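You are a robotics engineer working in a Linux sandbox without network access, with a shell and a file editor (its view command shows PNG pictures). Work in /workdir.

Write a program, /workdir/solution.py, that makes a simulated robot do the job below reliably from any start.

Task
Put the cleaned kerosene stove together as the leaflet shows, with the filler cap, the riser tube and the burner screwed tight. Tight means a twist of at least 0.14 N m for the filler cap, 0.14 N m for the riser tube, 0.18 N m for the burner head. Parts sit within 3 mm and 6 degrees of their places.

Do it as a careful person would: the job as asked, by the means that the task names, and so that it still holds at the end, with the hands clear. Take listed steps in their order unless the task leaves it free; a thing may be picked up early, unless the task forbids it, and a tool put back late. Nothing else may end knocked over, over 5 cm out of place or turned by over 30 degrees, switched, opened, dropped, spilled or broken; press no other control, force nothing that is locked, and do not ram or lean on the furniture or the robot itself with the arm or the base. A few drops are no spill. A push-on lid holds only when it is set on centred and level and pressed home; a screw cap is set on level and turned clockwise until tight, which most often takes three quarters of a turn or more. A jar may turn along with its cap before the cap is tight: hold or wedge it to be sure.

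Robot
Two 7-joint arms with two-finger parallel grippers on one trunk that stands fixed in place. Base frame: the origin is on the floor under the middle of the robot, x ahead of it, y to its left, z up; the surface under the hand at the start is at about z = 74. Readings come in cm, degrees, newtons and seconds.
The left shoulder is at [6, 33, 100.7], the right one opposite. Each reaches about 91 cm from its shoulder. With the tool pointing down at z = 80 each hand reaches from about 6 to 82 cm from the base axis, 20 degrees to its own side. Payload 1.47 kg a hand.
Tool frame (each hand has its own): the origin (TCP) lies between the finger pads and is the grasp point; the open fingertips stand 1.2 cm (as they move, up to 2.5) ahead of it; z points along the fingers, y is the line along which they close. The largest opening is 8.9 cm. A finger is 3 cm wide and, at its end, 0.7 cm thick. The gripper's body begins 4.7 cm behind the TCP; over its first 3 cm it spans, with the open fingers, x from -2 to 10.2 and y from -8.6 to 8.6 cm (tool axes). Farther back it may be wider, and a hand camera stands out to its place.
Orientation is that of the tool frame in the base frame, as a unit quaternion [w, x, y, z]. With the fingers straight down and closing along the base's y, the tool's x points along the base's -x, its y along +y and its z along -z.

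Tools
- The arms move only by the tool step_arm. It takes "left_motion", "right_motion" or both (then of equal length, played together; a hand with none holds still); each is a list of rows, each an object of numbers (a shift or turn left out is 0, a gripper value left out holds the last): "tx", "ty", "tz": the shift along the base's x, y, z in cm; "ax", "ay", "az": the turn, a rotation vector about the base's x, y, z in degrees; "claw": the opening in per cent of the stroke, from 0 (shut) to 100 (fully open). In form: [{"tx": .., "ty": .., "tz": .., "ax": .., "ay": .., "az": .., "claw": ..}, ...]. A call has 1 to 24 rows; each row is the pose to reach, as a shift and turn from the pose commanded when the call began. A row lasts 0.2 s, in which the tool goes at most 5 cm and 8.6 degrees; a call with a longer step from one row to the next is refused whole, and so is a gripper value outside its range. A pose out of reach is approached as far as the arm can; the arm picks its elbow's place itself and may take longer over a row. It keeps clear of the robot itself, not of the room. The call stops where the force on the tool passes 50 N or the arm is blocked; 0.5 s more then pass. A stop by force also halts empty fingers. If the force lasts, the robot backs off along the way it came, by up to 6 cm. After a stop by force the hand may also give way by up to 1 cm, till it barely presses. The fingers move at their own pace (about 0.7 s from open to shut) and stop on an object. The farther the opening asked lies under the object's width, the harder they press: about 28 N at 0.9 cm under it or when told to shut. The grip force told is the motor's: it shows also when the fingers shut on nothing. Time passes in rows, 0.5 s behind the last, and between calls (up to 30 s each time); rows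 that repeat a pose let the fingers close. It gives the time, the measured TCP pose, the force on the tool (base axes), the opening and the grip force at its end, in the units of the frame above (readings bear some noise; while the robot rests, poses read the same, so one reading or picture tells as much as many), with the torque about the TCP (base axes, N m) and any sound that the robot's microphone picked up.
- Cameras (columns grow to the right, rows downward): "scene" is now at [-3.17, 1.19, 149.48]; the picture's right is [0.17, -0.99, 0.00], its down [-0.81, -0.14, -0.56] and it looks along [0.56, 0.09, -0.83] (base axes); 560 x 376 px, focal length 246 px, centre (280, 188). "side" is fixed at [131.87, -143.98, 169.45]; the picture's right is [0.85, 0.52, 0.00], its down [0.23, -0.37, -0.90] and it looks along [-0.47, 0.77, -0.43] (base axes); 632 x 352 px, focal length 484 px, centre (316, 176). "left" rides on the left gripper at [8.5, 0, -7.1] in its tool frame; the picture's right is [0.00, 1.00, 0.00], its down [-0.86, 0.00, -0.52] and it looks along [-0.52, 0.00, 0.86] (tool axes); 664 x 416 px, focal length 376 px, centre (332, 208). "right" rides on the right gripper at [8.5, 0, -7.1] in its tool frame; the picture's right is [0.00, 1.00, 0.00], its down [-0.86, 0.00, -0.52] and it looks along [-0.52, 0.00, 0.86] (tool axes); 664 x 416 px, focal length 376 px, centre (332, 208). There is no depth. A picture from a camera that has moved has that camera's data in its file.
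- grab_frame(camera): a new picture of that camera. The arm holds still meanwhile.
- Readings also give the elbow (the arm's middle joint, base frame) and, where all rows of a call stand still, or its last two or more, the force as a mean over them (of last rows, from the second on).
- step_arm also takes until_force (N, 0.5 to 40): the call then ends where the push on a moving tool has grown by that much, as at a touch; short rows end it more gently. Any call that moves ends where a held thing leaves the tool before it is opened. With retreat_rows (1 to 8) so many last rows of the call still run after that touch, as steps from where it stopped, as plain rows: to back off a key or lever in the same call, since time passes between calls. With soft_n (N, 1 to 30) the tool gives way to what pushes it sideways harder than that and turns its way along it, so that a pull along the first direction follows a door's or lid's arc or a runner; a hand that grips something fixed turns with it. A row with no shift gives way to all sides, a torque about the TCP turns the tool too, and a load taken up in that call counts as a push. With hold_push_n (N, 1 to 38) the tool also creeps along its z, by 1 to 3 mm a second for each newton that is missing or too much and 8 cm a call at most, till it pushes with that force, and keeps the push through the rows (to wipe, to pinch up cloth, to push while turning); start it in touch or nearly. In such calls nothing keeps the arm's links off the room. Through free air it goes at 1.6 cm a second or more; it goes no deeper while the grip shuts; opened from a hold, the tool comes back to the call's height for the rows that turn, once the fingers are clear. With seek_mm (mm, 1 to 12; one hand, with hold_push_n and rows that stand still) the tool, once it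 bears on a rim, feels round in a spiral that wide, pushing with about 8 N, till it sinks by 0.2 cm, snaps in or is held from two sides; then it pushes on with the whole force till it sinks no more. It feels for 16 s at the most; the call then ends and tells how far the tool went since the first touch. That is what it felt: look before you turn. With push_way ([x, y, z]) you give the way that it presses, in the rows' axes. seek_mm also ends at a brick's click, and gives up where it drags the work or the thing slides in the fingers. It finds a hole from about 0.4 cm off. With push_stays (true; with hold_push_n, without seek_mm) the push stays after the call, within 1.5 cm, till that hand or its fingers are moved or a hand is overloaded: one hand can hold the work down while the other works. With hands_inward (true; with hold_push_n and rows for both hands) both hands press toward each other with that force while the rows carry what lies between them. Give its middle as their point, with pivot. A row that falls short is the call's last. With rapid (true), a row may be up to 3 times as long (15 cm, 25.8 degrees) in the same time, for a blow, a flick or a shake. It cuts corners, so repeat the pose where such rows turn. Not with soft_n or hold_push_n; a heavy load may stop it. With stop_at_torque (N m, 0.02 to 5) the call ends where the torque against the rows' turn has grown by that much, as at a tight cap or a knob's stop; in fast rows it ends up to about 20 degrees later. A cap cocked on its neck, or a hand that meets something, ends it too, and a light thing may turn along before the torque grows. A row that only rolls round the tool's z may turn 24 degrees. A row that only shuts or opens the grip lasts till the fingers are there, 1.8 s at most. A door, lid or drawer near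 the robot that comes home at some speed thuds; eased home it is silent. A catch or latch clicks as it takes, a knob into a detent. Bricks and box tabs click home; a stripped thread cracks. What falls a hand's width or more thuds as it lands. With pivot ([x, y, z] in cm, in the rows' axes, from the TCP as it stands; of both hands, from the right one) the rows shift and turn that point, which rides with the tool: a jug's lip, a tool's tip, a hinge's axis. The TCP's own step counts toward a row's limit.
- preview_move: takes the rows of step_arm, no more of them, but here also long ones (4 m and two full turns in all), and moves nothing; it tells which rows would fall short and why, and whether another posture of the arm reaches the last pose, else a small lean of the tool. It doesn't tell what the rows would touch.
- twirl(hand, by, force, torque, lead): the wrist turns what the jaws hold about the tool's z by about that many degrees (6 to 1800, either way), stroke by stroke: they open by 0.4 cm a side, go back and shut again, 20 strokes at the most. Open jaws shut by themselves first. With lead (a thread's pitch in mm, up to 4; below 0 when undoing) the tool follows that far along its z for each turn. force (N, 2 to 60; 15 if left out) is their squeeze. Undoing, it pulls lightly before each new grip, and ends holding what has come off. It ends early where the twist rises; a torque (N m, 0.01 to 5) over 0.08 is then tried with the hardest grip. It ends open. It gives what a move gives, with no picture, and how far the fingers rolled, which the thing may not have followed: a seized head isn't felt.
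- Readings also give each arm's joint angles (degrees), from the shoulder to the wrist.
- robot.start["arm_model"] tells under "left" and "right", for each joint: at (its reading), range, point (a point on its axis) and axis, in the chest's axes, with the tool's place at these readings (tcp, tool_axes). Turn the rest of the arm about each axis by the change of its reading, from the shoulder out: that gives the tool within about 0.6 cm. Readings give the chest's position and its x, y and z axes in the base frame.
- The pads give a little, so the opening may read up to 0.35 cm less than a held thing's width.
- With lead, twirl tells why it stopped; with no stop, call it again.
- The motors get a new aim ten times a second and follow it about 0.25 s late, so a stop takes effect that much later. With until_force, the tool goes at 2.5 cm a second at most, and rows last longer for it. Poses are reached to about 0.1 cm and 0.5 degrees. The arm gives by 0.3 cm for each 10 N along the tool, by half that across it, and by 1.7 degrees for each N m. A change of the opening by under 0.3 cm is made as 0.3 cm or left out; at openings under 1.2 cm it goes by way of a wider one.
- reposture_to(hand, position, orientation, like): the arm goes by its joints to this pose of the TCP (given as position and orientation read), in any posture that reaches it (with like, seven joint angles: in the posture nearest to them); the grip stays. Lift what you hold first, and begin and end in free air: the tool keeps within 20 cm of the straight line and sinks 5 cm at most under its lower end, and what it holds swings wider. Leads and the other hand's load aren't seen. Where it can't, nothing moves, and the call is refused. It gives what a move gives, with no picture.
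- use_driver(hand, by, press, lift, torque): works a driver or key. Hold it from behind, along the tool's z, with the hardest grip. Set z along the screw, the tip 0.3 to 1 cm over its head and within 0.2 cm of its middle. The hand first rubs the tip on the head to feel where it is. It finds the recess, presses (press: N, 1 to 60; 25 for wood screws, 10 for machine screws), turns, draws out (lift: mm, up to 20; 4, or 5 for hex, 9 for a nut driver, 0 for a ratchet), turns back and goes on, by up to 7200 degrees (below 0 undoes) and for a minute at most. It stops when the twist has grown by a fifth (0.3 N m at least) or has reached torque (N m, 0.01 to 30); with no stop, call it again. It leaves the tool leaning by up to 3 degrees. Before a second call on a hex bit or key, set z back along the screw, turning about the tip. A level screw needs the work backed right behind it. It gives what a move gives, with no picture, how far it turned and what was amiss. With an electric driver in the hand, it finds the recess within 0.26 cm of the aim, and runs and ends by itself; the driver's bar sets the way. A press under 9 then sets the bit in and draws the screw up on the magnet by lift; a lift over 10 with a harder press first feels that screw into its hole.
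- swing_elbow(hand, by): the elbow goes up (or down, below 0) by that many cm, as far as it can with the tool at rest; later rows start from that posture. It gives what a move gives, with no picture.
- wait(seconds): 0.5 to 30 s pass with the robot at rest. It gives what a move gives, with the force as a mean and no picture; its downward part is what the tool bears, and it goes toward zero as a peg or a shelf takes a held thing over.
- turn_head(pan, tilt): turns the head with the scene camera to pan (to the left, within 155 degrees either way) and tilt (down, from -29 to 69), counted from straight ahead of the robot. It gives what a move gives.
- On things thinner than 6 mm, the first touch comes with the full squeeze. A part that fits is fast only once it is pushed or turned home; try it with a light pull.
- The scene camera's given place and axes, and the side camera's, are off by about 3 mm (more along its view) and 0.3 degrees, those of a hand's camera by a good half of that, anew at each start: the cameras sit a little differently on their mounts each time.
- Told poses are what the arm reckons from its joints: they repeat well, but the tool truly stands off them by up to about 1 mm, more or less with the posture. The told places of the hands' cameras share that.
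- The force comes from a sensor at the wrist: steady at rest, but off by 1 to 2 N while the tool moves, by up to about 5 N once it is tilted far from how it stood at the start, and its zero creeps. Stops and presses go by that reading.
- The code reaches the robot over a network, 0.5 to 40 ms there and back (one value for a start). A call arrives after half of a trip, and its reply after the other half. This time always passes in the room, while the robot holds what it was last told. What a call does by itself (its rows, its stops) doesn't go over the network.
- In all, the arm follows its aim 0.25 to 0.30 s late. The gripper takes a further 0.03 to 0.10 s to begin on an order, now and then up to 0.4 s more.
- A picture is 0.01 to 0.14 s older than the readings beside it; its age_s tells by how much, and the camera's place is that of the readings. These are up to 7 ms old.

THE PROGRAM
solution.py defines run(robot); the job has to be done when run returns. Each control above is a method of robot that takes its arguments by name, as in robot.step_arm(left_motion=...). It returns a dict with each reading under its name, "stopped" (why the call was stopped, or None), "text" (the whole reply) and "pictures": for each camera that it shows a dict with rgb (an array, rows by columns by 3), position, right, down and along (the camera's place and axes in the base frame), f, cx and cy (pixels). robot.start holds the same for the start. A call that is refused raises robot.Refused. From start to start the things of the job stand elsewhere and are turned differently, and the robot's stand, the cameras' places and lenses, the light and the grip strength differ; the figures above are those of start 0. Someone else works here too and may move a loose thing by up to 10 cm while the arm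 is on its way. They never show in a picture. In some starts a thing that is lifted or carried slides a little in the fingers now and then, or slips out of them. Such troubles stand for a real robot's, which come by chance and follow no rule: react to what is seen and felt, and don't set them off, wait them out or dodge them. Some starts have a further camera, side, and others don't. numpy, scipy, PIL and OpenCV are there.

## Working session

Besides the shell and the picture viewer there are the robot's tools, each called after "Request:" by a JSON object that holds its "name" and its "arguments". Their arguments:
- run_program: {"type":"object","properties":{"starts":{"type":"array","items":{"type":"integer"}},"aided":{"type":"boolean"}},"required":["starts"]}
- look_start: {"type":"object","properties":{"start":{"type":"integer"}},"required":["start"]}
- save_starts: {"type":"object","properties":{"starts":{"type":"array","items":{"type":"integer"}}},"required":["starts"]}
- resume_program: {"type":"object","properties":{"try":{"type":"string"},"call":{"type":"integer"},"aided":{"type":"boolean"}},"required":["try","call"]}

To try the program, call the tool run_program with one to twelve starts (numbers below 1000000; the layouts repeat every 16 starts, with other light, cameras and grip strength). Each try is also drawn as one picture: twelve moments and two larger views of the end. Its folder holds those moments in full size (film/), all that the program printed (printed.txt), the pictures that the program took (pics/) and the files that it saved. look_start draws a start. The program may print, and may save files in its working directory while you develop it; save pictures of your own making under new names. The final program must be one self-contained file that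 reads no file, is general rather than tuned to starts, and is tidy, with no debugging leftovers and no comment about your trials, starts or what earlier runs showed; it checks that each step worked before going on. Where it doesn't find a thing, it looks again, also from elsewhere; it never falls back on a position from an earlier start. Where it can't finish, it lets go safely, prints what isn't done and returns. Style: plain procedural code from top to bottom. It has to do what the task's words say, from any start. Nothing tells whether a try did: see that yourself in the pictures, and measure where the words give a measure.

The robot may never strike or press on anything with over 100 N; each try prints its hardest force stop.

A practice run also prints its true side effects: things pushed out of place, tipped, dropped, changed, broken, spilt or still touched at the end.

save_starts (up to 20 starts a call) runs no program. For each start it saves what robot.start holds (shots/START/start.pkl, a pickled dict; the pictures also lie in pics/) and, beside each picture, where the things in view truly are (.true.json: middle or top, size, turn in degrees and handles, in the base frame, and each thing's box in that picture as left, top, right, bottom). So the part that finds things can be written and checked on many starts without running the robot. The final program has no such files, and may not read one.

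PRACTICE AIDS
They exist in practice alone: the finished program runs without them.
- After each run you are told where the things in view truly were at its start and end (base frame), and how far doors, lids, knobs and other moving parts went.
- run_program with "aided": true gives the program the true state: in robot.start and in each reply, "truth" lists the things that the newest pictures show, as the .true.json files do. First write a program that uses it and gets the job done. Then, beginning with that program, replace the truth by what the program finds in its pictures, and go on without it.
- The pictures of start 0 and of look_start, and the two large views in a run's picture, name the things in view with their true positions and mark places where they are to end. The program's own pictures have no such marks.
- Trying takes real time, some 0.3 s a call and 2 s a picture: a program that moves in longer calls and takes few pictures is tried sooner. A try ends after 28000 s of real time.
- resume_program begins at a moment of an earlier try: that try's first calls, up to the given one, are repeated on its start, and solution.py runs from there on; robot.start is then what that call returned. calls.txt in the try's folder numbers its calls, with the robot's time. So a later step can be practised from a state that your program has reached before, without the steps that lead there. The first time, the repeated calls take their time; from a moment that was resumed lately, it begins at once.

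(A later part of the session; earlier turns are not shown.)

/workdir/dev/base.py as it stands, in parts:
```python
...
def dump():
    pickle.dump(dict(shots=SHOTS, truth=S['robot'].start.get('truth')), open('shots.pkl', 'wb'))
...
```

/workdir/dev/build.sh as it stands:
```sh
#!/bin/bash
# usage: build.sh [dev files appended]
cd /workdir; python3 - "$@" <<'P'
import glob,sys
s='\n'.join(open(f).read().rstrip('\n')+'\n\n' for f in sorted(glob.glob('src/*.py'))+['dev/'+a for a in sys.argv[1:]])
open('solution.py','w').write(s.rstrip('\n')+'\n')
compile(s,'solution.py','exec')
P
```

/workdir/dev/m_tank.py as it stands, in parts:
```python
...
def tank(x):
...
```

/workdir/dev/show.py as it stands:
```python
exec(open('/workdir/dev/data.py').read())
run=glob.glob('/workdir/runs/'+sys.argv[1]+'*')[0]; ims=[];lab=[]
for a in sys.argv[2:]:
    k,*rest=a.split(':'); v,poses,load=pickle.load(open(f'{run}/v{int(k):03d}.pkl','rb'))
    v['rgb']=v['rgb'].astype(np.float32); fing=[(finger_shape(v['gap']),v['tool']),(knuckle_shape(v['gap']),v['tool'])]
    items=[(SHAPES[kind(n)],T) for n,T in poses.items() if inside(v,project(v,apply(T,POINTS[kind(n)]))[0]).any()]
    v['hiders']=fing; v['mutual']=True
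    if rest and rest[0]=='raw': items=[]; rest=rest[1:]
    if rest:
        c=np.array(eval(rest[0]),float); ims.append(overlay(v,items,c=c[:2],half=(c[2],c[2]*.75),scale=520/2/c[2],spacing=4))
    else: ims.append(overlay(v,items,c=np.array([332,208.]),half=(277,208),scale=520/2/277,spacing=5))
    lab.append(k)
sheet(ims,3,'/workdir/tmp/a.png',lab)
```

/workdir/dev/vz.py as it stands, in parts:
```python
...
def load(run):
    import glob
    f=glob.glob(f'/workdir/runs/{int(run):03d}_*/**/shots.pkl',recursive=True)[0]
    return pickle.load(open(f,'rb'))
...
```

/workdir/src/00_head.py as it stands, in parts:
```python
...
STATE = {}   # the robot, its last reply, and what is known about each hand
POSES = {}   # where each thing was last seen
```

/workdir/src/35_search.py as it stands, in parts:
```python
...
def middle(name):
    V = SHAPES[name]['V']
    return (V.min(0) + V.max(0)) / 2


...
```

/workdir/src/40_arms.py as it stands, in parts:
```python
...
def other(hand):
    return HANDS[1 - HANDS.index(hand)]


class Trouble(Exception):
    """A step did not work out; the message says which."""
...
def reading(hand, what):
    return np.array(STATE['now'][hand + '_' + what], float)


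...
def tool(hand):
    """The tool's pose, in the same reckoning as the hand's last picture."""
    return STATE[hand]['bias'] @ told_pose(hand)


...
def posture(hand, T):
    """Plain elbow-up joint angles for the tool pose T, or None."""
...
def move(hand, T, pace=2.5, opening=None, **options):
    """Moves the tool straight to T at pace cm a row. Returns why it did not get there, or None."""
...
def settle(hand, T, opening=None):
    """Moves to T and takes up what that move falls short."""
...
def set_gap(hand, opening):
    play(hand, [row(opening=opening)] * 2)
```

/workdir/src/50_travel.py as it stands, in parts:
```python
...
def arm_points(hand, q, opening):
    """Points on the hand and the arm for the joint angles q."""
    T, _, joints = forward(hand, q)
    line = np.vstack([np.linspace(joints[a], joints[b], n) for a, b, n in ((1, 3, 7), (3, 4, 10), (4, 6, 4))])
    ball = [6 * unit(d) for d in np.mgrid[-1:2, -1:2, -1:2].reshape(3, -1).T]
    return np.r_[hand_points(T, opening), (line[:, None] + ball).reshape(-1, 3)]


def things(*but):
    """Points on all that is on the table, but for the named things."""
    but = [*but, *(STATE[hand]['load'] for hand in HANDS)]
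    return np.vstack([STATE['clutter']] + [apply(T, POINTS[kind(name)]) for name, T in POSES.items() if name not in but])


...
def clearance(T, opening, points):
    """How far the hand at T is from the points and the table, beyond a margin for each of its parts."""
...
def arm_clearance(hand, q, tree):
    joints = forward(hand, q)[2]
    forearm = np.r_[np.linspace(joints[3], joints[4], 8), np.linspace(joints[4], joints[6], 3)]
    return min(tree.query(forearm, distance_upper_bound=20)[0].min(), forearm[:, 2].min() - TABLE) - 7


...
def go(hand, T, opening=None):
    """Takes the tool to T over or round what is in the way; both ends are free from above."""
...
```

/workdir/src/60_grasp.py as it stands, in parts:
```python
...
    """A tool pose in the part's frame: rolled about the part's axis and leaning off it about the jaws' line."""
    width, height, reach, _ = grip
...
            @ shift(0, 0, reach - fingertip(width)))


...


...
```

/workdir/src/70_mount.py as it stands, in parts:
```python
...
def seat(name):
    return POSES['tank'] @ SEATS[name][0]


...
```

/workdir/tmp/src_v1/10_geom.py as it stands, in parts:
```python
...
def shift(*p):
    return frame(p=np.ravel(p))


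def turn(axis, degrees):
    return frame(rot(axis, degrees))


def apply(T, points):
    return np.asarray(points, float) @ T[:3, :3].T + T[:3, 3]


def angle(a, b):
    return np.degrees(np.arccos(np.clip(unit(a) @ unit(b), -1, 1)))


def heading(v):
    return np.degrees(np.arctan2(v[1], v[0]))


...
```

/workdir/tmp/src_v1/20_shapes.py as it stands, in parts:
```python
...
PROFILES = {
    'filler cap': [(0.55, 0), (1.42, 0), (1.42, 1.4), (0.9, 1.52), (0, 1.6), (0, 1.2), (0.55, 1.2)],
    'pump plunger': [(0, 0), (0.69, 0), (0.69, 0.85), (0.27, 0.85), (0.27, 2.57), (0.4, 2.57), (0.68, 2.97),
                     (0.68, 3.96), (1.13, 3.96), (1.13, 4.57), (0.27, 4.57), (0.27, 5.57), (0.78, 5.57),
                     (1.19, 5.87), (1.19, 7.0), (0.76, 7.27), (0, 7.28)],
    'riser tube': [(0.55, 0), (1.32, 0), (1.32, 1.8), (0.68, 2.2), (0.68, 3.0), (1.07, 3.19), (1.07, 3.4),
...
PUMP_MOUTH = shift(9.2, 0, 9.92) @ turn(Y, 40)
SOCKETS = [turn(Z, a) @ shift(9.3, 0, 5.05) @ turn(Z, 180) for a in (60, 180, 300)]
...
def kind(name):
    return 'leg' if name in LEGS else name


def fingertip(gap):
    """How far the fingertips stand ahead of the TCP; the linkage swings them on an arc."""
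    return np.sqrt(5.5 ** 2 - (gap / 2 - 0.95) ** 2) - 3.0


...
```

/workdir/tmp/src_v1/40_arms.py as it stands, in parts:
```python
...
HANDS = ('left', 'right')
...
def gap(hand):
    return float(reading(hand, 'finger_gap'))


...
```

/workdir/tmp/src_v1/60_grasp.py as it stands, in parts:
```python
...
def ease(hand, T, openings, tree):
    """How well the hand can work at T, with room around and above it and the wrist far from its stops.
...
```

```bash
    """Finds a loose part anew: where it was last seen, then round there, then on the whole table.

    Returns two close views of it.
    """
    for _ in range(4):
        hand, before = nearer_hand(name), centre_of(name)
        engage(hand)
        views = look_at(hand, name)
        T, merit = refit(name, views) if propped(name) else candidates(kind(name), views, near(before, 1.8))[0]
        if merit < (LIKELY if propped(name) else SURE):
            T, merit = max(candidates(kind(name), views, vacant(name, near(before, 14)))[:1] + [(T, merit)], key=lambda f: f[1])
        if merit > LIKELY:
            POSES[name] = T
        note(name, merit)
        if merit > (LIKELY if propped(name) else 0.42) and np.linalg.norm(centre_of(name) - before) < 3:
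            return views
        if merit <= LIKELY or np.linalg.norm(centre_of(name) - before) < 3:
            views = survey()
            if name in LEGS and name in STATE['taken']:
                POSES[name] = candidates('leg', views, vacant(name, TOP))[0][0]
    raise Trouble('the %s was not found' % name)


def find_stove(views):
    """Fits the tank, with all that is on it, to the views. Returns whether they show it there."""
    before = POSES['tank']
    own = {name: np.linalg.inv(before) @ POSES[name] for name in ['tank', *STATE['mounted']]}
    shape = mesh(*[(apply(T, V), F) for name, T in own.items() for V, F in SOLIDS[kind(name)]])
    level = frame(rot(Z, heading(before[:3, 0])), [*before[:2, 3], TABLE])
    T, support = fit(shape, level, views, [0.4, 0.4, 0.1, 0.15, 0.15, 3], (8, 4, 2.5, 2))
    if support > 0.25:
        place_stove(T)
    note('tank', support)
    return support > 0.25


def seek_stove(hand):
    """Looks for the tank round where it was last seen."""
    for _ in range(2):
        views = look_at(hand, 'tank')
        T, merit = candidates('tank', views, near(centre_of('tank'), 13))[0]
        if merit > 0.2:
            place_stove(T)
        if find_stove(views):
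            return
    raise Trouble('the tank was not found')
E
cat > src/60_grasp.py <<'E'
# ------------------------------------------------------------------ grasping

# Grips: the width, the height of the grip's middle, how far the fingertips reach beyond it,
# and by how much the tool may lean off the part's axis.
GRIPS = {'filler cap': [(2.86, 0.95, 0.5, (0,)), (2.86, 0.9, 0.3, (30, 45, 60, 75)), (2.86, 0.55, 0.15, (115, 130, 145))],
         'pump plunger': [(2.38, 6.45, 1.0, (0, 20, 40)), (2.38, 6.45, 0.25, (60, 75, 90, 115, 140))],
         'riser tube': [(2.64, 1.1, 0.65, (0,)), (2.64, 1.15, 0.4, (35, 65, 75, 90)), (2.64, 1.15, 0.1, (45, 55))],
         'spirit cup': [(5.38, 0.7, 0.45, (0,)), (5.38, 0.9, 0.3, (35, 50)), (5.38, 0.25, 0.15, (130, 145))],
         'burner head': [(4.18, 4.15, 0.5, (0,)), (5.36, 3.35, 0.9, (20, 35, 50, 65, 90, 150)), (5.36, 3.1, 0.45, (115, 125, 135))],
         'flame ring': [(4.98, 1.1, 0.6, (0,)), (4.98, 1.2, 0.25, (20, 35, 50))],
         'flame cap': [(2.36, 1.75, 0.4, (0,)), (3.38, 1.1, 0.3, (30, 50, 65, 90, 125, 150))],
         'leg': [(0.48, 16.2, 1.8, (0, 20, 35)), (0.98, 14.5, -0.95, (45, 55))],
         'pan ring': [(2.7, 0.55, 1.0, (0,)), (2.7, 0.55, 0.35, (0,))]}


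def grasp(name, grip, lean, roll=0):
    """A tool pose in the part's frame: rolled about the part's axis and leaning off it about the jaws' line."""
    width, height, reach, _ = grip
    return (shift(0, 7.54 * (name == 'pan ring'), height) @ turn(Z, roll) @ turn(X, 180) @ turn(Y, lean)
            @ shift(0, 0, reach - fingertip(width)))


def grasps(name):
    """All grasps of a part as (lean, tool pose, width), the straightest first."""
    found = []
    for grip in GRIPS[kind(name)]:
        rolls = (0, 180) if name == 'pan ring' else (0,) if name in PROFILES else (0, 180) if grip[0] < 0.6 else (90, 270)
        found += [(abs(lean), grasp(name, grip, lean, roll), grip[0])
                  for lean in sorted({side * lean for lean in grip[3] for side in (1, -1)}) for roll in rolls]
    return sorted(found, key=lambda f: f[0])


def alike(name, P):
    """The poses that differ from P only by a roll of a round part, and are worth trying."""
    if name not in PROFILES:
        return [P]
    level = frame(rot(Z, heading(P[:3, 2])) @ rot(Y, angle(P[:3, 2], Z)), P[:3, 3])
    return [level @ turn(Z, roll) for roll in range(0, 360, 15 if abs(P[2, 2]) > 0.7 else 180)]


def ways_to_hold(hand, name, P, G, width, tree, spares=(2.0, 1.4, 0.9, 0.6)):
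    """The ways in which the jaws can shut or open on a part at P with the grasp G, as (ease, pose, opening), the best first."""
    for spare in spares:
        ways = [(ease(hand, Q @ G, (width + spare, width), tree), Q) for Q in alike(name, P)]
        ways = [(merit + 0.1 * spare, Q, width + spare) for merit, Q in ways if merit is not None]
        if ways:
            return sorted(ways, key=lambda way: -way[0])
    return []


def plan(name, start, goal, tree):
    """The best way to bring a part from start to goal in one grasp, or None."""
    best = None
    for lean, G, width in grasps(name):
        if best and best['merit'] > 0.6 - lean / 300:
            break
        for hand in HANDS:
            takes = ways_to_hold(hand, name, start, G, width, tree)
            puts = takes and ways_to_hold(hand, name, goal, G, width, tree, [0.8])
            merit = takes[0][0] + puts[0][0] + 0.02 * min(len(puts), 5) - lean / 300 if puts else None
            if puts and (best is None or merit > best['merit']):
                best = {'merit': merit, 'hand': hand, 'pose': takes[0][1], 'grasp': G, 'width': width, 'opening': takes[0][2]}
    return best


def free_spots(name):
    """A few spots with even ground and room for the part, amid the things that stand on the table."""
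    cloud = things(name)
    corners = np.vstack([apply(POSES[thing], SHAPES[thing]['V'])[:, :2] for thing in ('tank', *PLATES)])
    spots = TOP[Delaunay(corners).find_simplex(TOP) >= 0][::3]
    size = np.ptp(SHAPES[kind(name)]['V'], axis=0).max() / 2 + 0.5
    rim = np.array([rot(Z, a) @ X * size for a in range(0, 360, 30)])
    even = np.ptp(ground(np.c_[spots, 0 * spots[:, 0]][:, None] + rim), axis=1) == 0
    room = cKDTree(cloud[cloud[:, 2] > TABLE + PLATE + 0.3, :2]).query(spots)[0]
    merit = np.minimum(room, 10) - np.linalg.norm(spots - centre_of(name)[:2], axis=1) / 20
    chosen = []
    for i in np.argsort(-merit):
        if even[i] and room[i] > size + 0.5 and all(np.linalg.norm(spots[i] - spot) > 7 for spot in chosen):
            chosen.append(spots[i])
    return chosen[:5]


def places_to_lay(name):
    """Poses in which the part can be set down for a while, the most upright first."""
    spots = free_spots(name)
    return [laid(name, spot, rot(Z, yaw) @ rest) for rest in rests(kind(name)) if rest[2, 2] > -0.6 for spot in spots
            for yaw in range(0, 360, 360 if rest[2, 2] > 0.99 else 45)]


def route(name, goal):
    """A plan that brings the part to goal, or else to a place from which it can be taken there.

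    Returns the plan and that place, if there is one.
    """
    tree = cKDTree(things(name))
    direct = plan(name, POSES[name], goal, tree)
    if direct:
        return direct, None
    for place in places_to_lay(name):
        first = plan(name, POSES[name], place, tree)
        if first and plan(name, place, goal, tree):
            return first, place
    raise Trouble('there is no way to take the %s' % name)


def take(name, how, views):
    """Picks a part up, after a last look at it from just before the grasp."""
    hand, P, G, width = how['hand'], how['pose'], how['grasp'], how['width']
    engage(hand)
    go(hand, P @ G @ shift(0, 0, -5), min(how['opening'] + 1.5, STROKE))
    views = among(name, views + [look(hand)])
    shape, up = SHAPES[kind(name)], P[:3, 2] if propped(name) else Z
    T = fit(shape, P, views, [0.3, 0.3, 0.1, 1.5, 1.5, 3])[0] if propped(name) else refine(kind(name), P, views)[0]
    support = fit(shape, T, views[-1:], [0.1] * 3 + [1] * 3, (3, 2))[1]
    note(name, support)
    if support < 0.25:
        raise Trouble('the %s is no longer where it was seen' % name)
    POSES[name] = T = frame(swing(P[:3, 2], T[:3, 2]) @ P[:3, :3], T[:3, 3]) if name in PROFILES else T
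    settle(hand, T @ G @ shift(0, 0, -3.5), how['opening'])
    move(hand, T @ G, 1.0, until_force=4)
    reached = distance(tool(hand), T @ G)[0] < 0.3
    if reached:
        set_gap(hand, max(width - 1.0, 0))
    log('took', name, reached, gap(hand), width, (np.linalg.inv(T @ G) @ tool(hand))[:3, 3])
    if not reached or abs(gap(hand) - width) > 0.4:
        set_gap(hand, how['opening'])
        move(hand, T @ G @ shift(0, 0, -5))
        raise Trouble('the fingers missed the %s' % name)
    grip = np.linalg.inv(tool(hand)) @ T
    grip[1, 3] -= apply(grip @ G, [0, 0, 2])[1]
    STATE[hand].update({'load': name, 'grip': grip, 'held at': gap(hand)})
    STATE['taken'].add(name)
    move(hand, shift(6 * up) @ tool(hand))


def in_hand(hand, view):
    """Measures how the load sits in the fingers, where it may have slid or swung."""
    name, grip = STATE[hand]['load'], STATE[hand]['grip']
    shape = SHAPES[kind(name)]
    seen = {**view, 'T': STATE[hand]['mount'], 'hiders': [(hider, np.eye(4)) for hider, _ in view['hiders'][:2]]}
    pads = shift(0, 0, fingertip(gap(hand)) - 0.7)
    own = {**shape, 'V': apply(np.linalg.inv(pads) @ grip, shape['V']), 'N': shape['N'] @ grip[:3, :3].T}
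    down = -view['tool'][2, :3] * [1, 0, 1]
    step = min(10, 50 / np.ptp(own['V'], axis=0).max())
    starts = [shift(down * slide) @ pads @ turn(Y, step * k) for slide in (0, 0.5, 1.0) for k in (0, 1, -1, 2, -2)]
    spread = [0.12, 0.05, 0.12, 4 if name == 'pan ring' else 1, 3, 1]
    T, support = best_fit(own, starts, [seen], spread, (8, 4, 2.5, 2))
    log('in hand', round(support, 2), T[:3, 3] - pads[:3, 3], rotvec(T[:3, :3]))
    STATE[hand]['grip'] = T @ np.linalg.inv(pads) @ grip
    view['hiders'][2] = (shape, view['tool'] @ STATE[hand]['grip'])
    return support


def carry_to(hand, P):
    """The tool pose that puts the load at P."""
    return P @ np.linalg.inv(STATE[hand]['grip'])


def ways_to_put(hand, goal):
    name, G = STATE[hand]['load'], np.linalg.inv(STATE[hand]['grip'])
    return [way[1] for way in ways_to_hold(hand, name, goal, G, gap(hand) + 0.1, cKDTree(obstacles(hand)), [0.7])]


def let_go(hand):
    name = STATE[hand]['load']
    POSES[name], STATE[hand]['load'] = tool(hand) @ STATE[hand]['grip'], None
    set_gap(hand, gap(hand) + 0.9)
    move(hand, tool(hand) @ shift(0, 0, -5))


def lay_down(hand, places):
    """Sets the load down gently at the first of the places that the hand can reach."""
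    for place in places:
        for P in ways_to_put(hand, place)[:1]:
            go(hand, carry_to(hand, shift(0, 0, 4) @ P))
            in_hand(hand, look(hand))
            move(hand, carry_to(hand, shift(0, 0, 1.5) @ P))
            move(hand, carry_to(hand, shift(0, 0, -0.5) @ P), 0.3, until_force=3)
            return let_go(hand)
    raise Trouble('there is no place to lay the %s down' % STATE[hand]['load'])
E
cat > src/70_mount.py <<'E'
# ------------------------------------------------------------------ mounting

ORDER = ('filler cap', 'pump plunger', 'riser tube', 'spirit cup', 'burner head', 'flame ring', 'flame cap', *LEGS, 'pan ring')
BURNER = CENTRE_NECK @ shift(0, 0, 3.56)
# For each part: its place in the tank's frame, how far above that it first meets what takes it,
# and how far above that it comes to rest when it is only set on.
SEATS = {'filler cap': (FILLER_NECK, 1.0, 0.59), 'pump plunger': (PUMP_MOUTH @ shift(0, 0, -3.96), 3.96, 0),
         'riser tube': (CENTRE_NECK, 1.0, 0.59), 'spirit cup': (CENTRE_NECK @ shift(0, 0, 3.4), 1.29, 0),
         'burner head': (BURNER, 1.13, 0.7), 'flame ring': (BURNER @ shift(0, 0, 3.5), 1.4, 0),
         'flame cap': (BURNER @ shift(0, 0, 4.2), 0.7, 0), 'pan ring': (shift(0, 0, 18.82), 1.41, 0),
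         **{name: (place @ shift(0, 0, -3.9), 3.9, 0) for name, place in zip(LEGS, SOCKETS)}}
TWISTS = {'filler cap': 0.14, 'riser tube': 0.14, 'burner head': 0.18}
PITCH = 0.15


def seat(name):
    return POSES['tank'] @ SEATS[name][0]


def rest_on_seat(name):
    return seat(name) @ shift(0, 0, SEATS[name][2])


def aim(hand, name):
    """Hovers over the seat and looks at it and the load from two sides. Returns the pose at which the load will rest."""
    hover = shift(0, 0, SEATS[name][1] - SEATS[name][2] + min(0.5 + 1.8 * np.abs(SHAPES[kind(name)]['V'][:, 1]).max(), 5.5))
    for _ in range(3):
        ways = ways_to_put(hand, rest_on_seat(name))
        if not ways:
            raise Trouble('the %s cannot be brought to its place as it is held' % name)
        place, tree, views = np.linalg.inv(POSES['tank']) @ ways[0], cKDTree(obstacles(hand)), []
        sides = [carry_to(hand, ways[0] @ turn(Z, roll) @ shift(0, 0, up) @ hover) for up in (0, 3) for roll in (70, -70, 45, -45)]
        sides = [T for T in sides if room_at(hand, T, gap(hand), tree) > 1 and ease(hand, T, [gap(hand)], tree) is not None]
        for T in sides[:1] + [carry_to(hand, ways[0] @ hover)]:
            go(hand, T)
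            views.append(look(hand))
            support = in_hand(hand, views[-1])
        if support < 0.25:
            raise Trouble('the %s is not seen in the fingers' % name)
        if find_stove(views):
            return POSES['tank'] @ place
        seek_stove(hand)
    raise Trouble('the place of the %s was not found' % name)


def height_over(hand, goal):
    return (np.linalg.inv(goal) @ tool(hand) @ STATE[hand]['grip'])[2, 3]


def put(hand, name):
    """Lowers the load onto its seat, feeling for the way in if it meets the rim, and lets go."""
    goal, entry = aim(hand, name), SEATS[name][1] - SEATS[name][2]
    settle(hand, carry_to(hand, goal @ shift(0, 0, entry + 0.5)))
    move(hand, carry_to(hand, goal @ shift(0, 0, -0.5)), 0.3, until_force=5)
    log('put', name, 'height', round(height_over(hand, goal), 2))
    if height_over(hand, goal) > 0.22:
        play(hand, [row()] * 4, hold_push_n=9, seek_mm=4, push_way=(-goal[:3, 2]).tolist())
        log('seek', name, 'height', round(height_over(hand, goal), 2))
        if height_over(hand, goal) > 0.22:
            move(hand, shift(-goal[:3, 2] * (height_over(hand, goal) + 0.5)) @ tool(hand), 0.3, until_force=5)
    if height_over(hand, goal) > 0.22:
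        move(hand, shift(goal[:3, 2] * (entry + 2)) @ tool(hand))
        raise Trouble('the %s did not go onto its seat' % name)
    let_go(hand)
    POSES[name] = goal


def inspect(hand, name, height, views=None):
    """Checks by sight that a part sits straight and centred, so high above its seat."""
    STATE['mounted'] = [part for part in STATE['mounted'] if part != name]
    views = views or look_at(hand, name)
    if not find_stove([{**view, 'hiders': view['hiders'] + [(SHAPES[kind(name)], POSES[name])]} for view in views]):
        seek_stove(hand)
        POSES[name] = seat(name)
        views = look_at(hand, name)
    POSES[name] = seat(name) @ shift(0, 0, height)
    POSES[name], support = refit(name, views)
    off = np.linalg.inv(seat(name)) @ POSES[name]
    log('CHECK', name, round(support, 2), off[:3, 3], rotvec(off[:3, :3]))
    if support < 0.25 or np.linalg.norm(off[:3, 3] - height * Z) > 0.3 or distance(off, np.eye(4))[1] > 5.5:
        raise Trouble('the %s does not sit in its place' % name)
    STATE['mounted'].append(name)


def holds(hand, tree):
    """The tool poses in which the hand can hold the tank by a leg's socket, as (ease, pose)."""
    ways = []
    for place in SOCKETS:
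        for lean, roll in [(a, b) for a in (5, 15, 25, 35, 50, 65) for b in (0, 180)]:
            tip = shift(0.6 - 1.544 * np.cos(np.radians(lean)), 0, -1.7)
            T = POSES['tank'] @ place @ tip @ turn(Y, -lean) @ turn(X, 180) @ turn(Z, roll) @ shift(0, 0, -fingertip(1.2))
            ways.append((ease(hand, T, (3.0, 1.7), tree), T))
    return [way for way in ways if way[0] is not None]


def plan_turning(name):
    """Chooses the hand that turns a part, its first pose, how far it can turn, and where the other hand holds the tank."""
    grip, tree, best = GRIPS[name][0], cKDTree(things(name)), None
    opening = grip[0] + 0.9
    poses = [seat(name) @ grasp(name, grip, 0, -roll) for roll in range(0, 360, 15)]
    for hand in HANDS:
        merits = [ease(hand, T, (opening, grip[0]), tree) for T in poses]
        postures = [posture(hand, T) for T in poses]
        for merit, hold in holds(other(hand), tree):
            holder = cKDTree(arm_points(other(hand), posture(other(hand), hold), 3.0))
            scores = [-9 if m is None else m + 0.1 * min(3, room if room > 1.2 else -90)
                      for T, q, m in zip(poses, postures, merits)
                      for room in [0 if m is None else min(arm_clearance(hand, q, holder), *(
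                          clearance(shift(0, 0, up) @ T, opening + 1, holder.data) for up in (0, 6, 14)))]]
            for steps in (8, 6, 4):
                least = np.min([np.roll(scores, -k) for k in range(steps + 1)], 0)
                if least.max() > -5 and (best is None or merit + least.max() + steps / 10 > best[0]):
                    best = (merit + least.max() + steps / 10, hand, grasp(name, grip, 0, -15 * np.argmax(least)), 15 * steps, hold)
    if best is None:
        raise Trouble('the tank cannot be held while the %s is turned' % name)
    log('turning', round(best[0], 2), best[1], round(heading((seat(name) @ best[2])[:3, 0])), best[3], best[4][:3, 3], best[4][:3, 2])
    return best[1:]


def hold_tank(hand, T):
    """Shuts the hand on a socket, after a look at the tank from close by."""
    engage(hand)
    own = np.linalg.inv(POSES['tank']) @ T
    go(hand, T @ shift(0, 0, -6), 5.0)
    if not find_stove([look(hand)]):
        raise Trouble('the tank is no longer where it was seen')
    T = POSES['tank'] @ own
    settle(hand, T @ shift(0, 0, -3), 3.0)
    STATE[hand]['holds tank'] = True
    move(hand, T, 1.0, until_force=4)
    set_gap(hand, 0.3)
    if abs(gap(hand) - 1.2) > 0.4:
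        raise Trouble('the fingers missed the tank')


def release_tank(hand):
    set_gap(hand, 3.0)
    move(hand, tool(hand) @ shift(0, 0, -6))
    STATE[hand]['holds tank'] = False


def twist(hand):
    return reading(hand, 'wrist_torque')[2]


def stroke(hand, span, wanted):
    """Turns what the jaws hold clockwise by span, or till it resists with the wanted twist.

    Returns how far it went and the twist that it met.
    """
    start, zero, felt = tool(hand), twist(hand), [0.0] * 2
    shares = np.linspace(0, 1, span // 6 + 1)[1:]
    resisted = play(hand, [row((0, 0, -PITCH * span / 360 * s), (0, 0, -span * s)) for s in shares], stop_at_torque=0.1)['stopped']
    while resisted and distance(start, tool(hand))[1] < span and min(felt[-2:]) < wanted:
        play(hand, [row(spin=(0, 0, -2.5))] * 3)
        felt.append(twist(hand) - zero)
        resisted = len(felt) < 30 and max(felt[-3:]) > 0.05
    log('   twist', np.array(felt[2:]))
    return distance(start, tool(hand))[1], max(map(min, felt, felt[1:]))


def tighten(name):
    """Screws a part that sits on its stud tight, stroke by stroke, while the other hand holds the tank."""
    hand, G, span, hold = plan_turning(name)
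    width, height, met = GRIPS[name][0][0], (np.linalg.inv(seat(name)) @ POSES[name])[2, 3], []
    hold_tank(other(hand), hold)
    views = []
    for roll in (-min(span, 90), 0):
        go(hand, seat(name) @ shift(0, 0, 6) @ turn(Z, roll) @ G, width + 2)
        views.append(look(hand))
    inspect(hand, name, height, views)
    settle(hand, seat(name) @ shift(0, 0, height + 2) @ G, width + 0.9)
    for _ in range(2400 // span):
        move(hand, seat(name) @ shift(0, 0, max(height, 0)) @ G)
        set_gap(hand, width - 1)
        if abs(gap(hand) - width) > 0.4:
            break
        turned, felt = stroke(hand, span, 1.4 * TWISTS[name])
        set_gap(hand, width + 0.9)
        height, met = height - PITCH * turned / 360, met + [felt]
        if felt >= 1.4 * TWISTS[name] or sum(m > 1.1 * TWISTS[name] for m in met) > 1:
            break
    set_gap(hand, width + 0.9)
    move(hand, shift(0, 0, 6) @ tool(hand))
    park(hand)
    release_tank(other(hand))
    log('tightened', name, np.array(met), 'height', round(height, 2))
    inspect(other(hand), name, 0)
    if max(met, default=0) < 1.1 * TWISTS[name]:
        raise Trouble('the %s is not tight' % name)


def holder(name):
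    return next((hand for hand in HANDS if STATE[hand]['load'] == name), None)


def mount(name):
    """Takes a part, from where it is, to its place on the stove and fixes it there."""
    while name not in STATE['mounted'] and not holder(name):
        views = sight(name)
        how, place = route(name, rest_on_seat(name))
        log('plan', how['hand'], round(how['merit'], 2), how['width'], how['opening'], 'tilt', round(angle((how['pose'] @ how['grasp'])[:3, 2], -Z)), place is not None)
        take(name, how, views)
        if place is not None:
            lay_down(how['hand'], [place] + places_to_lay(name))
            raise Trouble('the %s was laid down for a better grasp' % name)
    if name not in STATE['mounted']:
        hand = holder(name)
        put(hand, name)
        checkpoint('put ' + name)
        inspect(hand, name, SEATS[name][2])
    if name in TWISTS:
        tighten(name)
    checkpoint('done ' + name)
E
cat > src/80_run.py <<'E'
# ------------------------------------------------------------------- the job


def free_hands():
    """Lays down what the hands hold and lets go of the tank."""
    for hand in HANDS:
        if STATE[hand]['holds tank']:
            park(other(hand))
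            release_tank(hand)
        if STATE[hand]['load']:
            lay_down(hand, places_to_lay(STATE[hand]['load']))


def persist(step, *arguments, tries=7):
    """Does a step, again and again if there is trouble. Returns the last trouble, or None once it has worked."""
    for attempt in range(tries):
        try:
            if attempt % 2 == 0 or any(STATE[hand]['holds tank'] for hand in HANDS):
                free_hands()
            step(*arguments)
            return None
        except Trouble as trouble:
            print('Trouble: %s.' % trouble)
            log('TROUBLE', trouble)
            last = trouble
    return last


def clear_hands():
    for hand in HANDS:
        park(hand)


def run(robot):
    STATE.update(robot=robot, now=robot.start, clutter=NOTHING, surveys=0, mounted=[], taken=set())
    for hand in HANDS:
        STATE[hand] = {'bias': np.eye(4), 'mount': TOLD_MOUNT[hand], 'load': None, 'holds tank': False}
    for hand in HANDS:
        move(hand, raised(tool(hand), 108))
    left = list(ORDER)
    trouble = persist(survey, tries=2)
    checkpoint('surveyed')
    while left and not trouble:
        trouble = persist(mount, left[0])
        if not trouble:
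            left.pop(0)
    persist(clear_hands, tries=3)
    print('Not done: %s.' % ', '.join(left) if left else 'The stove is put together.')
E
python3 - <<'E'
def sub(p,a,b):
    s=open(p).read(); assert a in s,(p,a); open(p,'w').write(s.replace(a,b))
sub('src/00_head.py','import cKDTree','import Delaunay, cKDTree')
p='src/50_travel.py'
sub(p,"MARGINS = np","NOTHING = np.array([[500.0, 0, 0]])\nMARGINS = np")
s=open(p).read()
a=s.index('def way_is_clear('); b=s.index('def jump(')
s=s[:a]+'''def room_at(hand, T, opening, tree):
    """The clearance of the hand and its load."""
    room = clearance(T, opening, tree.data)
    if STATE[hand]['load']:
        points = apply(T @ STATE[hand]['grip'], POINTS[kind(STATE[hand]['load'])][::4])
        room = min(room, tree.query(points, distance_upper_bound=4)[0].min(), points[:, 2].min() - TABLE)
    return room


def ease(hand, T, openings, tree):
    """How well the hand can work at T, with room around and above it and the wrist far from its stops.

    None if it cannot.
    """
    if angle(T[:3, 2], -Z) > 82:
        return None
    room = min(clearance(T, opening, tree.data) for opening in openings)
    q = posture(hand, T) if room > 0 else None
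    if q is None or arm_clearance(hand, q, tree) < 1:
        return None
    back = T @ shift(0, 0, -5)
    if posture(hand, back) is None or min(clearance(shift(0, 0, up) @ back, max(openings), tree.data) for up in (0, 5, 12)) < 0.9:
        return None
    return min(room, 0.3) - (q[6] / 220) ** 4 - (angle(T[:3, 2], -Z) / 120) ** 2 - (max(90 - q[3] / 2, 45) / 120) ** 4


def way_is_clear(hand, postures, tree, margin):
    """Whether the arm, the hand and its load keep the margin on the way through these postures."""
    for a, b in zip(postures, postures[1:]):
        for q in np.linspace(a, b, int(np.abs(b - a) @ [0.5, 0.5, 0.4, 0.4, 0.2, 0.2, 0.1]) + 2):
            if min(room_at(hand, forward(hand, q)[0], gap(hand), tree), arm_clearance(hand, q, tree)) < margin:
                return False
    return True


'''+s[b:]
s=s.replace(" - (max(90 - q[3] / 2, 45) / 120) ** 4"," - (np.linalg.norm(T[:3, 3] - SHOULDERS[hand]) / 110) ** 4")
open(p,'w').write(s)
E
cat > dev/t_plan.py <<'E'
exec(open('/workdir/dev/data.py').read())
def log(*a): pass
def note(*a): pass
def scene(s):
    P,c,st=pickle.load(open(f'/workdir/tmp/scene{s}.pkl','rb'))
    class R: start=st
    POSES.clear(); POSES.update(P)
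    STATE.update(robot=R,now=st,clutter=np.r_[c,NOTHING],surveys=1,mounted=[],taken=set())
    for h in HANDS: STATE[h]={'bias':np.eye(4),'mount':TOLD_MOUNT[h],'load':None,'holds tank':False}
if __name__=='__main__':
  for s in eval(sys.argv[1]):
    scene(s); print(s,end=': ')
    for name in ORDER:
        t0=time.time()
        try:
            how,place=route(name,rest_on_seat(name))
            lean=round(angle(how['grasp'][:3,2],-Z))
            if how['merit']<0.35 or lean or place is not None or time.time()-t0>5: print(f"{name[:7]} {how['hand'][0]} m{how['merit']:.2f} L{lean} o{how['opening']-how['width']:.1f}"+(f" VIA{angle(place[:3,2],Z):.0f}" if place is not None else '')+(f" {time.time()-t0:.0f}s" if time.time()-t0>5 else ''),end=' | ')
        except Trouble as e: print(name,'FAIL',f"{time.time()-t0:.0f}s",end=' | ')
        POSES[name]=seat(name); STATE['mounted'].append(name)
        if name in TWISTS:
            try:
                hand,G,span,hold=plan_turning(name); print(f"[{hand[0]}{span} {angle(hold[:3,2],-Z):.0f}]",end=' ')
            except Trouble: print('[NO HOLD]',end=' ')
    print(flush=True)
E
export OMP_NUM_THREADS=1; time (python3 dev/t_plan.py "range(8)" > tmp/o1.txt 2>&1 &  python3 dev/t_plan.py "range(8,16)" > tmp/o2.txt 2>&1; wait); cat tmp/o1.txt tmp/o2.txt
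```

```text
0: [l120 15] pump pl l m0.67 L20 o2.0 | riser t l m0.29 L45 o2.0 | [l120 35] [l120 25] 
1: [l120 25] riser t l m-0.16 L45 o2.0 | [l120 25] [r120 25] 
2: [l120 35] pump pl l m0.82 L20 o2.0 | [l120 25] [r120 35] 
3: [l120 35] pump pl l m0.67 L40 o2.0 | riser t r m0.26 L55 o2.0 | [l120 35] [l120 25] 
4: [NO HOLD] pump pl l m0.82 L20 o2.0 | riser t l m0.17 L45 o2.0 | [l120 50] [l120 50] 
5: [r120 35] riser t r m0.01 L55 o2.0 | [l120 25] [l120 35] 
6: [r120 25] pump pl l m0.72 L40 o2.0 | riser t l m0.07 L55 o2.0 | [l120 35] [l120 35] 
7: filler  r m0.20 L30 o2.0 10s | [l120 35] pump pl l m0.46 L40 o2.0 | riser t l m0.05 L55 o2.0 | [l120 50] [l120 50] 
8: [l90 25] pump pl l m0.77 L20 o2.0 | [l120 25] [r120 25] 
9: [l120 35] pump pl l m0.38 L75 o2.0 | riser t r m0.13 L65 o2.0 | [l120 35] [l120 35] 
10: [l120 35] pump pl l m0.61 L20 o2.0 | riser t r m0.31 L55 o2.0 | [r120 35] [r120 25] flame r l m0.71 L20 o2.0 | 
11: [r120 5] pump pl l m0.30 L75 o2.0 | riser t l m0.28 L45 o2.0 | [l120 25] burner  l m0.48 L35 o2.0 | [l120 50] 
12: [l120 25] [l120 35] [r120 25] 
13: [l120 35] [l120 25] burner  r m0.18 L135 o2.0 VIA117 282s | [l120 35] 
14: [l120 25] pump pl l m0.74 L20 o2.0 | riser t r m-0.31 L55 o2.0 | [l120 35] [l120 25] 
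15: [l120 15] pump pl l m0.54 L40 o2.0 | riser t r m0.02 L65 o2.0 | [r120 35] burner  l m0.53 L35 o2.0 | [l120 25] 
real	7m26.000s
user	10m23.740s
sys	0m0.182s
```

```bash
cd /workdir && python3 - <<'E'
def sub(p,a,b):
    s=open(p).read(); assert a in s,(p,a); open(p,'w').write(s.replace(a,b))
p='src/60_grasp.py'
s=open(p).read()
a=s.index('def plan('); b=s.index('def free_spots(')
s=s[:a]+'''def options(name, P, choices, tree, spares=(2.0, 1.4, 0.9, 0.6)):
    """Those of the choices (hand, number of the grasp) that work on a part at P, each with its ways."""
    every = grasps(name)
    found = {(hand, k): ways_to_hold(hand, name, P, *every[k][1:], tree, spares) for hand, k in choices}
    return {choice: ways for choice, ways in found.items() if ways}


def best_plan(name, takes, puts):
    """The best of the options that serve both to take a part and to put it; its merit is -9 if there is none."""
    plans = [{'merit': -9}]
    for hand, k in sorted(takes.keys() & puts.keys()):
        (lean, G, width), (merit, P, opening), ways = grasps(name)[k], takes[hand, k][0], puts[hand, k]
        plans.append({'merit': merit + ways[0][0] + 0.02 * min(len(ways), 5) - lean / 300,
                      'hand': hand, 'pose': P, 'grasp': G, 'width': width, 'opening': opening})
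    return max(plans, key=lambda plan: plan['merit'])


'''+s[b:]
s=s.replace("width, tree, spares=(2.0, 1.4, 0.9, 0.6)):\n    \"\"\"The ways","width, tree, spares):\n    \"\"\"The ways")
a=s.index("    tree = cKDTree(things(name))\n    direct"); b=s.index("    raise Trouble('there is no way to take")
s=s[:a]+'''    tree = cKDTree(things(name))
    for most, good in ((0, 0.6), (180, -5)):
        choices = [(hand, k) for hand in HANDS for k, (lean, _, _) in enumerate(grasps(name)) if lean <= most]
        takes = options(name, POSES[name], choices, tree)
        plan = best_plan(name, takes, options(name, goal, takes, tree, [0.8]))
        if plan['merit'] > good:
            return plan, None
    finals, routes = options(name, goal, choices, tree, [0.8]), []
    for place in places_to_lay(name):
        plan = best_plan(name, takes, options(name, place, takes, tree, [0.8]))
        if plan['merit'] > -5 and len(routes) < 12:
            then = best_plan(name, options(name, place, finals, tree, [1.4]), finals)
            routes += [(plan['merit'] + then['merit'] + place[2, 2], plan, place)] * (then['merit'] > -5)
    if routes:
        return max(routes, key=lambda way: way[0])[1:]
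'''+s[b:]
open(p,'w').write(s)
p='src/70_mount.py'
s=open(p).read()
a=s.index('def holds('); b=s.index('def hold_tank(')
s=s[:a]+'''def holds(hand, tree):
    """The ways to hold the tank by a leg's socket or by the empty pump tube, as (ease, tool pose, width)."""
    ways = []
    for roll in (0, 180):
        for lean in (5, 15, 25, 35, 50, 65):
            tip = shift(0.6 - 1.544 * np.cos(np.radians(lean)), 0, -1.7) @ turn(Y, -lean) @ turn(X, 180) @ turn(Z, roll)
            ways += [(place @ tip @ shift(0, 0, -fingertip(1.2)), 1.2) for place in SOCKETS]
    if 'pump plunger' not in STATE['mounted']:
        ways += [(PUMP_MOUTH @ grasp('tank', (2.14, -0.9, 0.7, ()), lean, roll), 2.14)
                 for lean in (-40, 0, 40) for roll in range(0, 360, 45)]
    ways = [(ease(hand, POSES['tank'] @ T, (width + 1.8, width + 0.5), tree), POSES['tank'] @ T, width) for T, width in ways]
    return [way for way in ways if way[0] is not None]


def plan_turning(name):
    """Chooses the hand that turns a part, its first grasp, how far it can turn, and how the other hand holds the tank."""
    grip, tree, plans = GRIPS[name][0], cKDTree(things(name)), []
    turned = [grasp(name, grip, 0, -roll) for roll in range(0, 360, 15)]
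    for hand in HANDS:
        merits = [ease(hand, seat(name) @ G, (grip[0] + 0.9, grip[0]), tree) for G in turned]
        usable = [(k, seat(name) @ G, posture(hand, seat(name) @ G)) for k, G in enumerate(turned) if merits[k] is not None]
        for merit, hold, width in holds(other(hand), tree):
            arm, scores = cKDTree(arm_points(other(hand), posture(other(hand), hold), width + 1.8)), np.full(len(turned), -9.0)
            for k, T, q in usable:
                room = min(arm_clearance(hand, q, arm), *(clearance(shift(0, 0, up) @ T, grip[0] + 2, arm.data) for up in (0, 6, 14)))
                scores[k] = merits[k] + 0.1 * min(room, 3) if room > 1.2 else -9
            for steps in (8, 6, 4):
                least = np.min([np.roll(scores, -k) for k in range(steps + 1)], 0)
                plans.append((merit + least.max() + steps / 10, hand, turned[np.argmax(least)], 15 * steps, hold, width))
    best = max(plans, key=lambda plan: plan[0], default=[-9])
    if best[0] < -5:
        raise Trouble('the tank cannot be held while the %s is turned' % name)
    log('turning', round(best[0], 2), best[1], round(heading((seat(name) @ best[2])[:3, 0])), best[3], best[4][:3, 3], best[4][:3, 2], best[5])
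    return best[1:]


'''+s[b:]
s=s.replace('''def hold_tank(hand, T):
    """Shuts the hand on a socket, after''','''def hold_tank(hand, T, width):
    """Shuts the hand on the tank at T, after''')
s=s.replace("go(hand, T @ shift(0, 0, -6), 5.0)","go(hand, T @ shift(0, 0, -5), width + 4)")
s=s.replace("settle(hand, T @ shift(0, 0, -3), 3.0)","settle(hand, T @ shift(0, 0, -3), width + 1.8)")
s=s.replace('''    set_gap(hand, 0.3)
    if abs(gap(hand) - 1.2) > 0.4:''','''    set_gap(hand, width - 0.9)
    if abs(gap(hand) - width) > 0.4:''')
s=s.replace('''    set_gap(hand, 3.0)
    move(hand, tool(hand) @ shift(0, 0, -6))''','''    set_gap(hand, gap(hand) + 1.8)
    move(hand, tool(hand) @ shift(0, 0, -5))''')
s=s.replace("hand, G, span, hold = plan_turning(name)","hand, G, span, *hold = plan_turning(name)").replace("hold_tank(other(hand), hold)","hold_tank(other(hand), *hold)")
open(p,'w').write(s)
sub('dev/t_plan.py',"hand,G,span,hold=plan_turning(name); print(f\"[{hand[0]}{span} {angle(hold[:3,2],-Z):.0f}]\"","hand,G,span,hold,w=plan_turning(name); print(f\"[{hand[0]}{span} {angle(hold[:3,2],-Z):.0f}{'T'*(w>2)}]\"")
E
cat > dev/dbg.py <<'E'
# ---- development only: checkpoints, logging and overlays
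import pickle, os, glob, time
np.set_printoptions(precision=2, suppress=True, linewidth=200)
DBG = {'calls': 0, 'views': [], 'n': 0, 'log': open('log.txt', 'w')}
def log(*a): print(*a, file=DBG['log'], flush=True)
def note(name, merit):
    log('  seen', name, round(float(merit), 2), apply(POSES[name], middle(kind(name))).round(2), 'tilt', round(angle(POSES[name][:3, 2], Z), 1), round(heading(POSES[name][:3, 0]), 1) if name not in PROFILES else '')
def _flush():
    for k, v in DBG['views']:
        keep = {a: b for a, b in v.items() if isinstance(a, str) and a != 'hiders'}
        keep['rgb'] = cv2.imencode('.png', np.clip(v['rgb'] + .5, 0, 255).astype(np.uint8))[1]
        poses = dict(POSES)
        for h in HANDS:
            if STATE[h]['load'] and h == v['hand']: poses[STATE[h]['load']] = v['tool'] @ STATE[h]['grip']
        pickle.dump((keep, poses, v.get('load')), open('v%03d.pkl' % k, 'wb'))
    DBG['views'] = []
_call, _look = call, look
def call(control, **a):
    _flush()
    DBG['calls'] += 1
    try:
        return _call(control, **a)
    except STATE['robot'].Refused as e:
        DBG['calls'] -= 1; log('   REFUSED', control, str(e)[:150]); control = None; raise
    finally:
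        if control:
            r = STATE['now']
            h = a.get('hand') or ('left' if 'left_motion' in a else 'right')
            opts = {k: v for k, v in a.items() if k not in ('hand', 'left_motion', 'right_motion', 'position', 'orientation', 'like', 'push_way')}
            log('%d %s %s %s p%s f%s m%s g%.2f/%.0f %s' % (DBG['calls'], control[:4], h[0], opts or '', reading(h, 'position'), reading(h, 'force').round(1), reading(h, 'wrist_torque'), gap(h), reading(h, 'grasp_force'), (r['stopped'] or '')[:90]))
            if 'seek_mm' in a or 'sound' in r['text'] or 'heard' in r['text']: log('     TEXT', [l for l in r['text'].split('\n') if not l.startswith(('left_', 'right_', 'chest', 'head', 'time'))])
def look(hand):
    _flush()
    v = _look(hand); DBG['calls'] += 1; v['gap'] = gap(hand); v['load'] = STATE[hand]['load']
    DBG['views'].append((DBG['calls'], v)); log(DBG['calls'], 'look', hand)
    return v
def checkpoint(label):
    _flush()
    log('== checkpoint', label, 'call', DBG['calls'], 't', STATE['now']['time_s'], time.strftime('%H:%M:%S'))
    pickle.dump(({k: v for k, v in STATE.items() if k not in ('robot', 'now')}, POSES, DBG['calls'], {k: STATE['robot'].start[k] for k in ('arm_model', 'chest position')}), open('cp_%s.pkl' % label.replace(' ', '_'), 'wb'))
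def begin(robot, cp):
    STATE.update(robot=robot, now=robot.start)
    s, p, DBG['calls'], st = pickle.load(open(glob.glob('/workdir/runs/' + cp)[0], 'rb'))
    STATE.update(s); POSES.update(p)
    for k in st: robot.start.setdefault(k, st[k])
_run = run
def run(robot):
    try: _run(robot)
    finally: _flush()
E
sed -i "s/    v\['rgb'\]=v\['rgb'\].astype(np.float32); fing/    v['rgb']=cv2.imdecode(v['rgb'],1).astype(np.float32); fing/" dev/show.py
export OMP_NUM_THREADS=1; time (python3 dev/t_plan.py "[4,7,0]" > tmp/o1.txt 2>&1 &  python3 dev/t_plan.py "[13,8]" > tmp/o2.txt 2>&1; wait); cat tmp/o1.txt tmp/o2.txt; dev/build.sh dbg.py
```

```text
4: [l120 40T] pump pl l m0.82 L20 o2.0 7s | riser t l m0.17 L45 o2.0 | [l120 50] [l120 50] 
7: filler  r m0.20 L30 o2.0 9s | [l120 35] pump pl l m0.46 L40 o2.0 6s | riser t l m0.05 L55 o2.0 | [l120 50] [l120 50] flame c l m0.58 L0 o2.0 7s | 
0: [l120 15] pump pl l m0.67 L20 o2.0 | riser t l m0.29 L45 o2.0 | [l120 35] [l120 25] 
13: [r120 40T] [l120 25] Traceback (most recent call last):
  File "/workdir/dev/t_plan.py", line 16, in <module>
    how,place=route(name,rest_on_seat(name))
              ~~~~~^^^^^^^^^^^^^^^^^^^^^^^^^
  File "/workdir/src/60_grasp.py", line 109, in route
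    routes += [(plan['merit'] + then['merit'] + place[2, 2], plan, place)] * (then['merit'] > -5)
              ~~~~~~~~~~~~~~~~~~~~~~~~~~~~~~~~~~~~~~~~~~~~~~~~~~~~~~~~~~~~~^~~~~~~~~~~~~~~~~~~~~~
TypeError: can't multiply sequence by non-int of type 'numpy.bool'
real	1m30.482s
user	1m53.955s
sys	0m0.108s
```

```bash
cd /workdir && python3 - <<'E'
def sub(p,a,b):
    s=open(p).read(); assert a in s,(p,a); open(p,'w').write(s.replace(a,b))
sub('src/60_grasp.py',"""            routes += [(plan['merit'] + then['merit'] + place[2, 2], plan, place)] * (then['merit'] > -5)
""","""            if then['merit'] > -5:
                routes.append((plan['merit'] + then['merit'] + place[2, 2], plan, place))
""")
E
export OMP_NUM_THREADS=1; python3 dev/t_plan.py "[13]"; dev/build.sh dbg.py
```

```text
13: [r120 40T] [l120 25] burner  r m0.18 L135 o2.0 VIA117 16s | [l120 35] 
```

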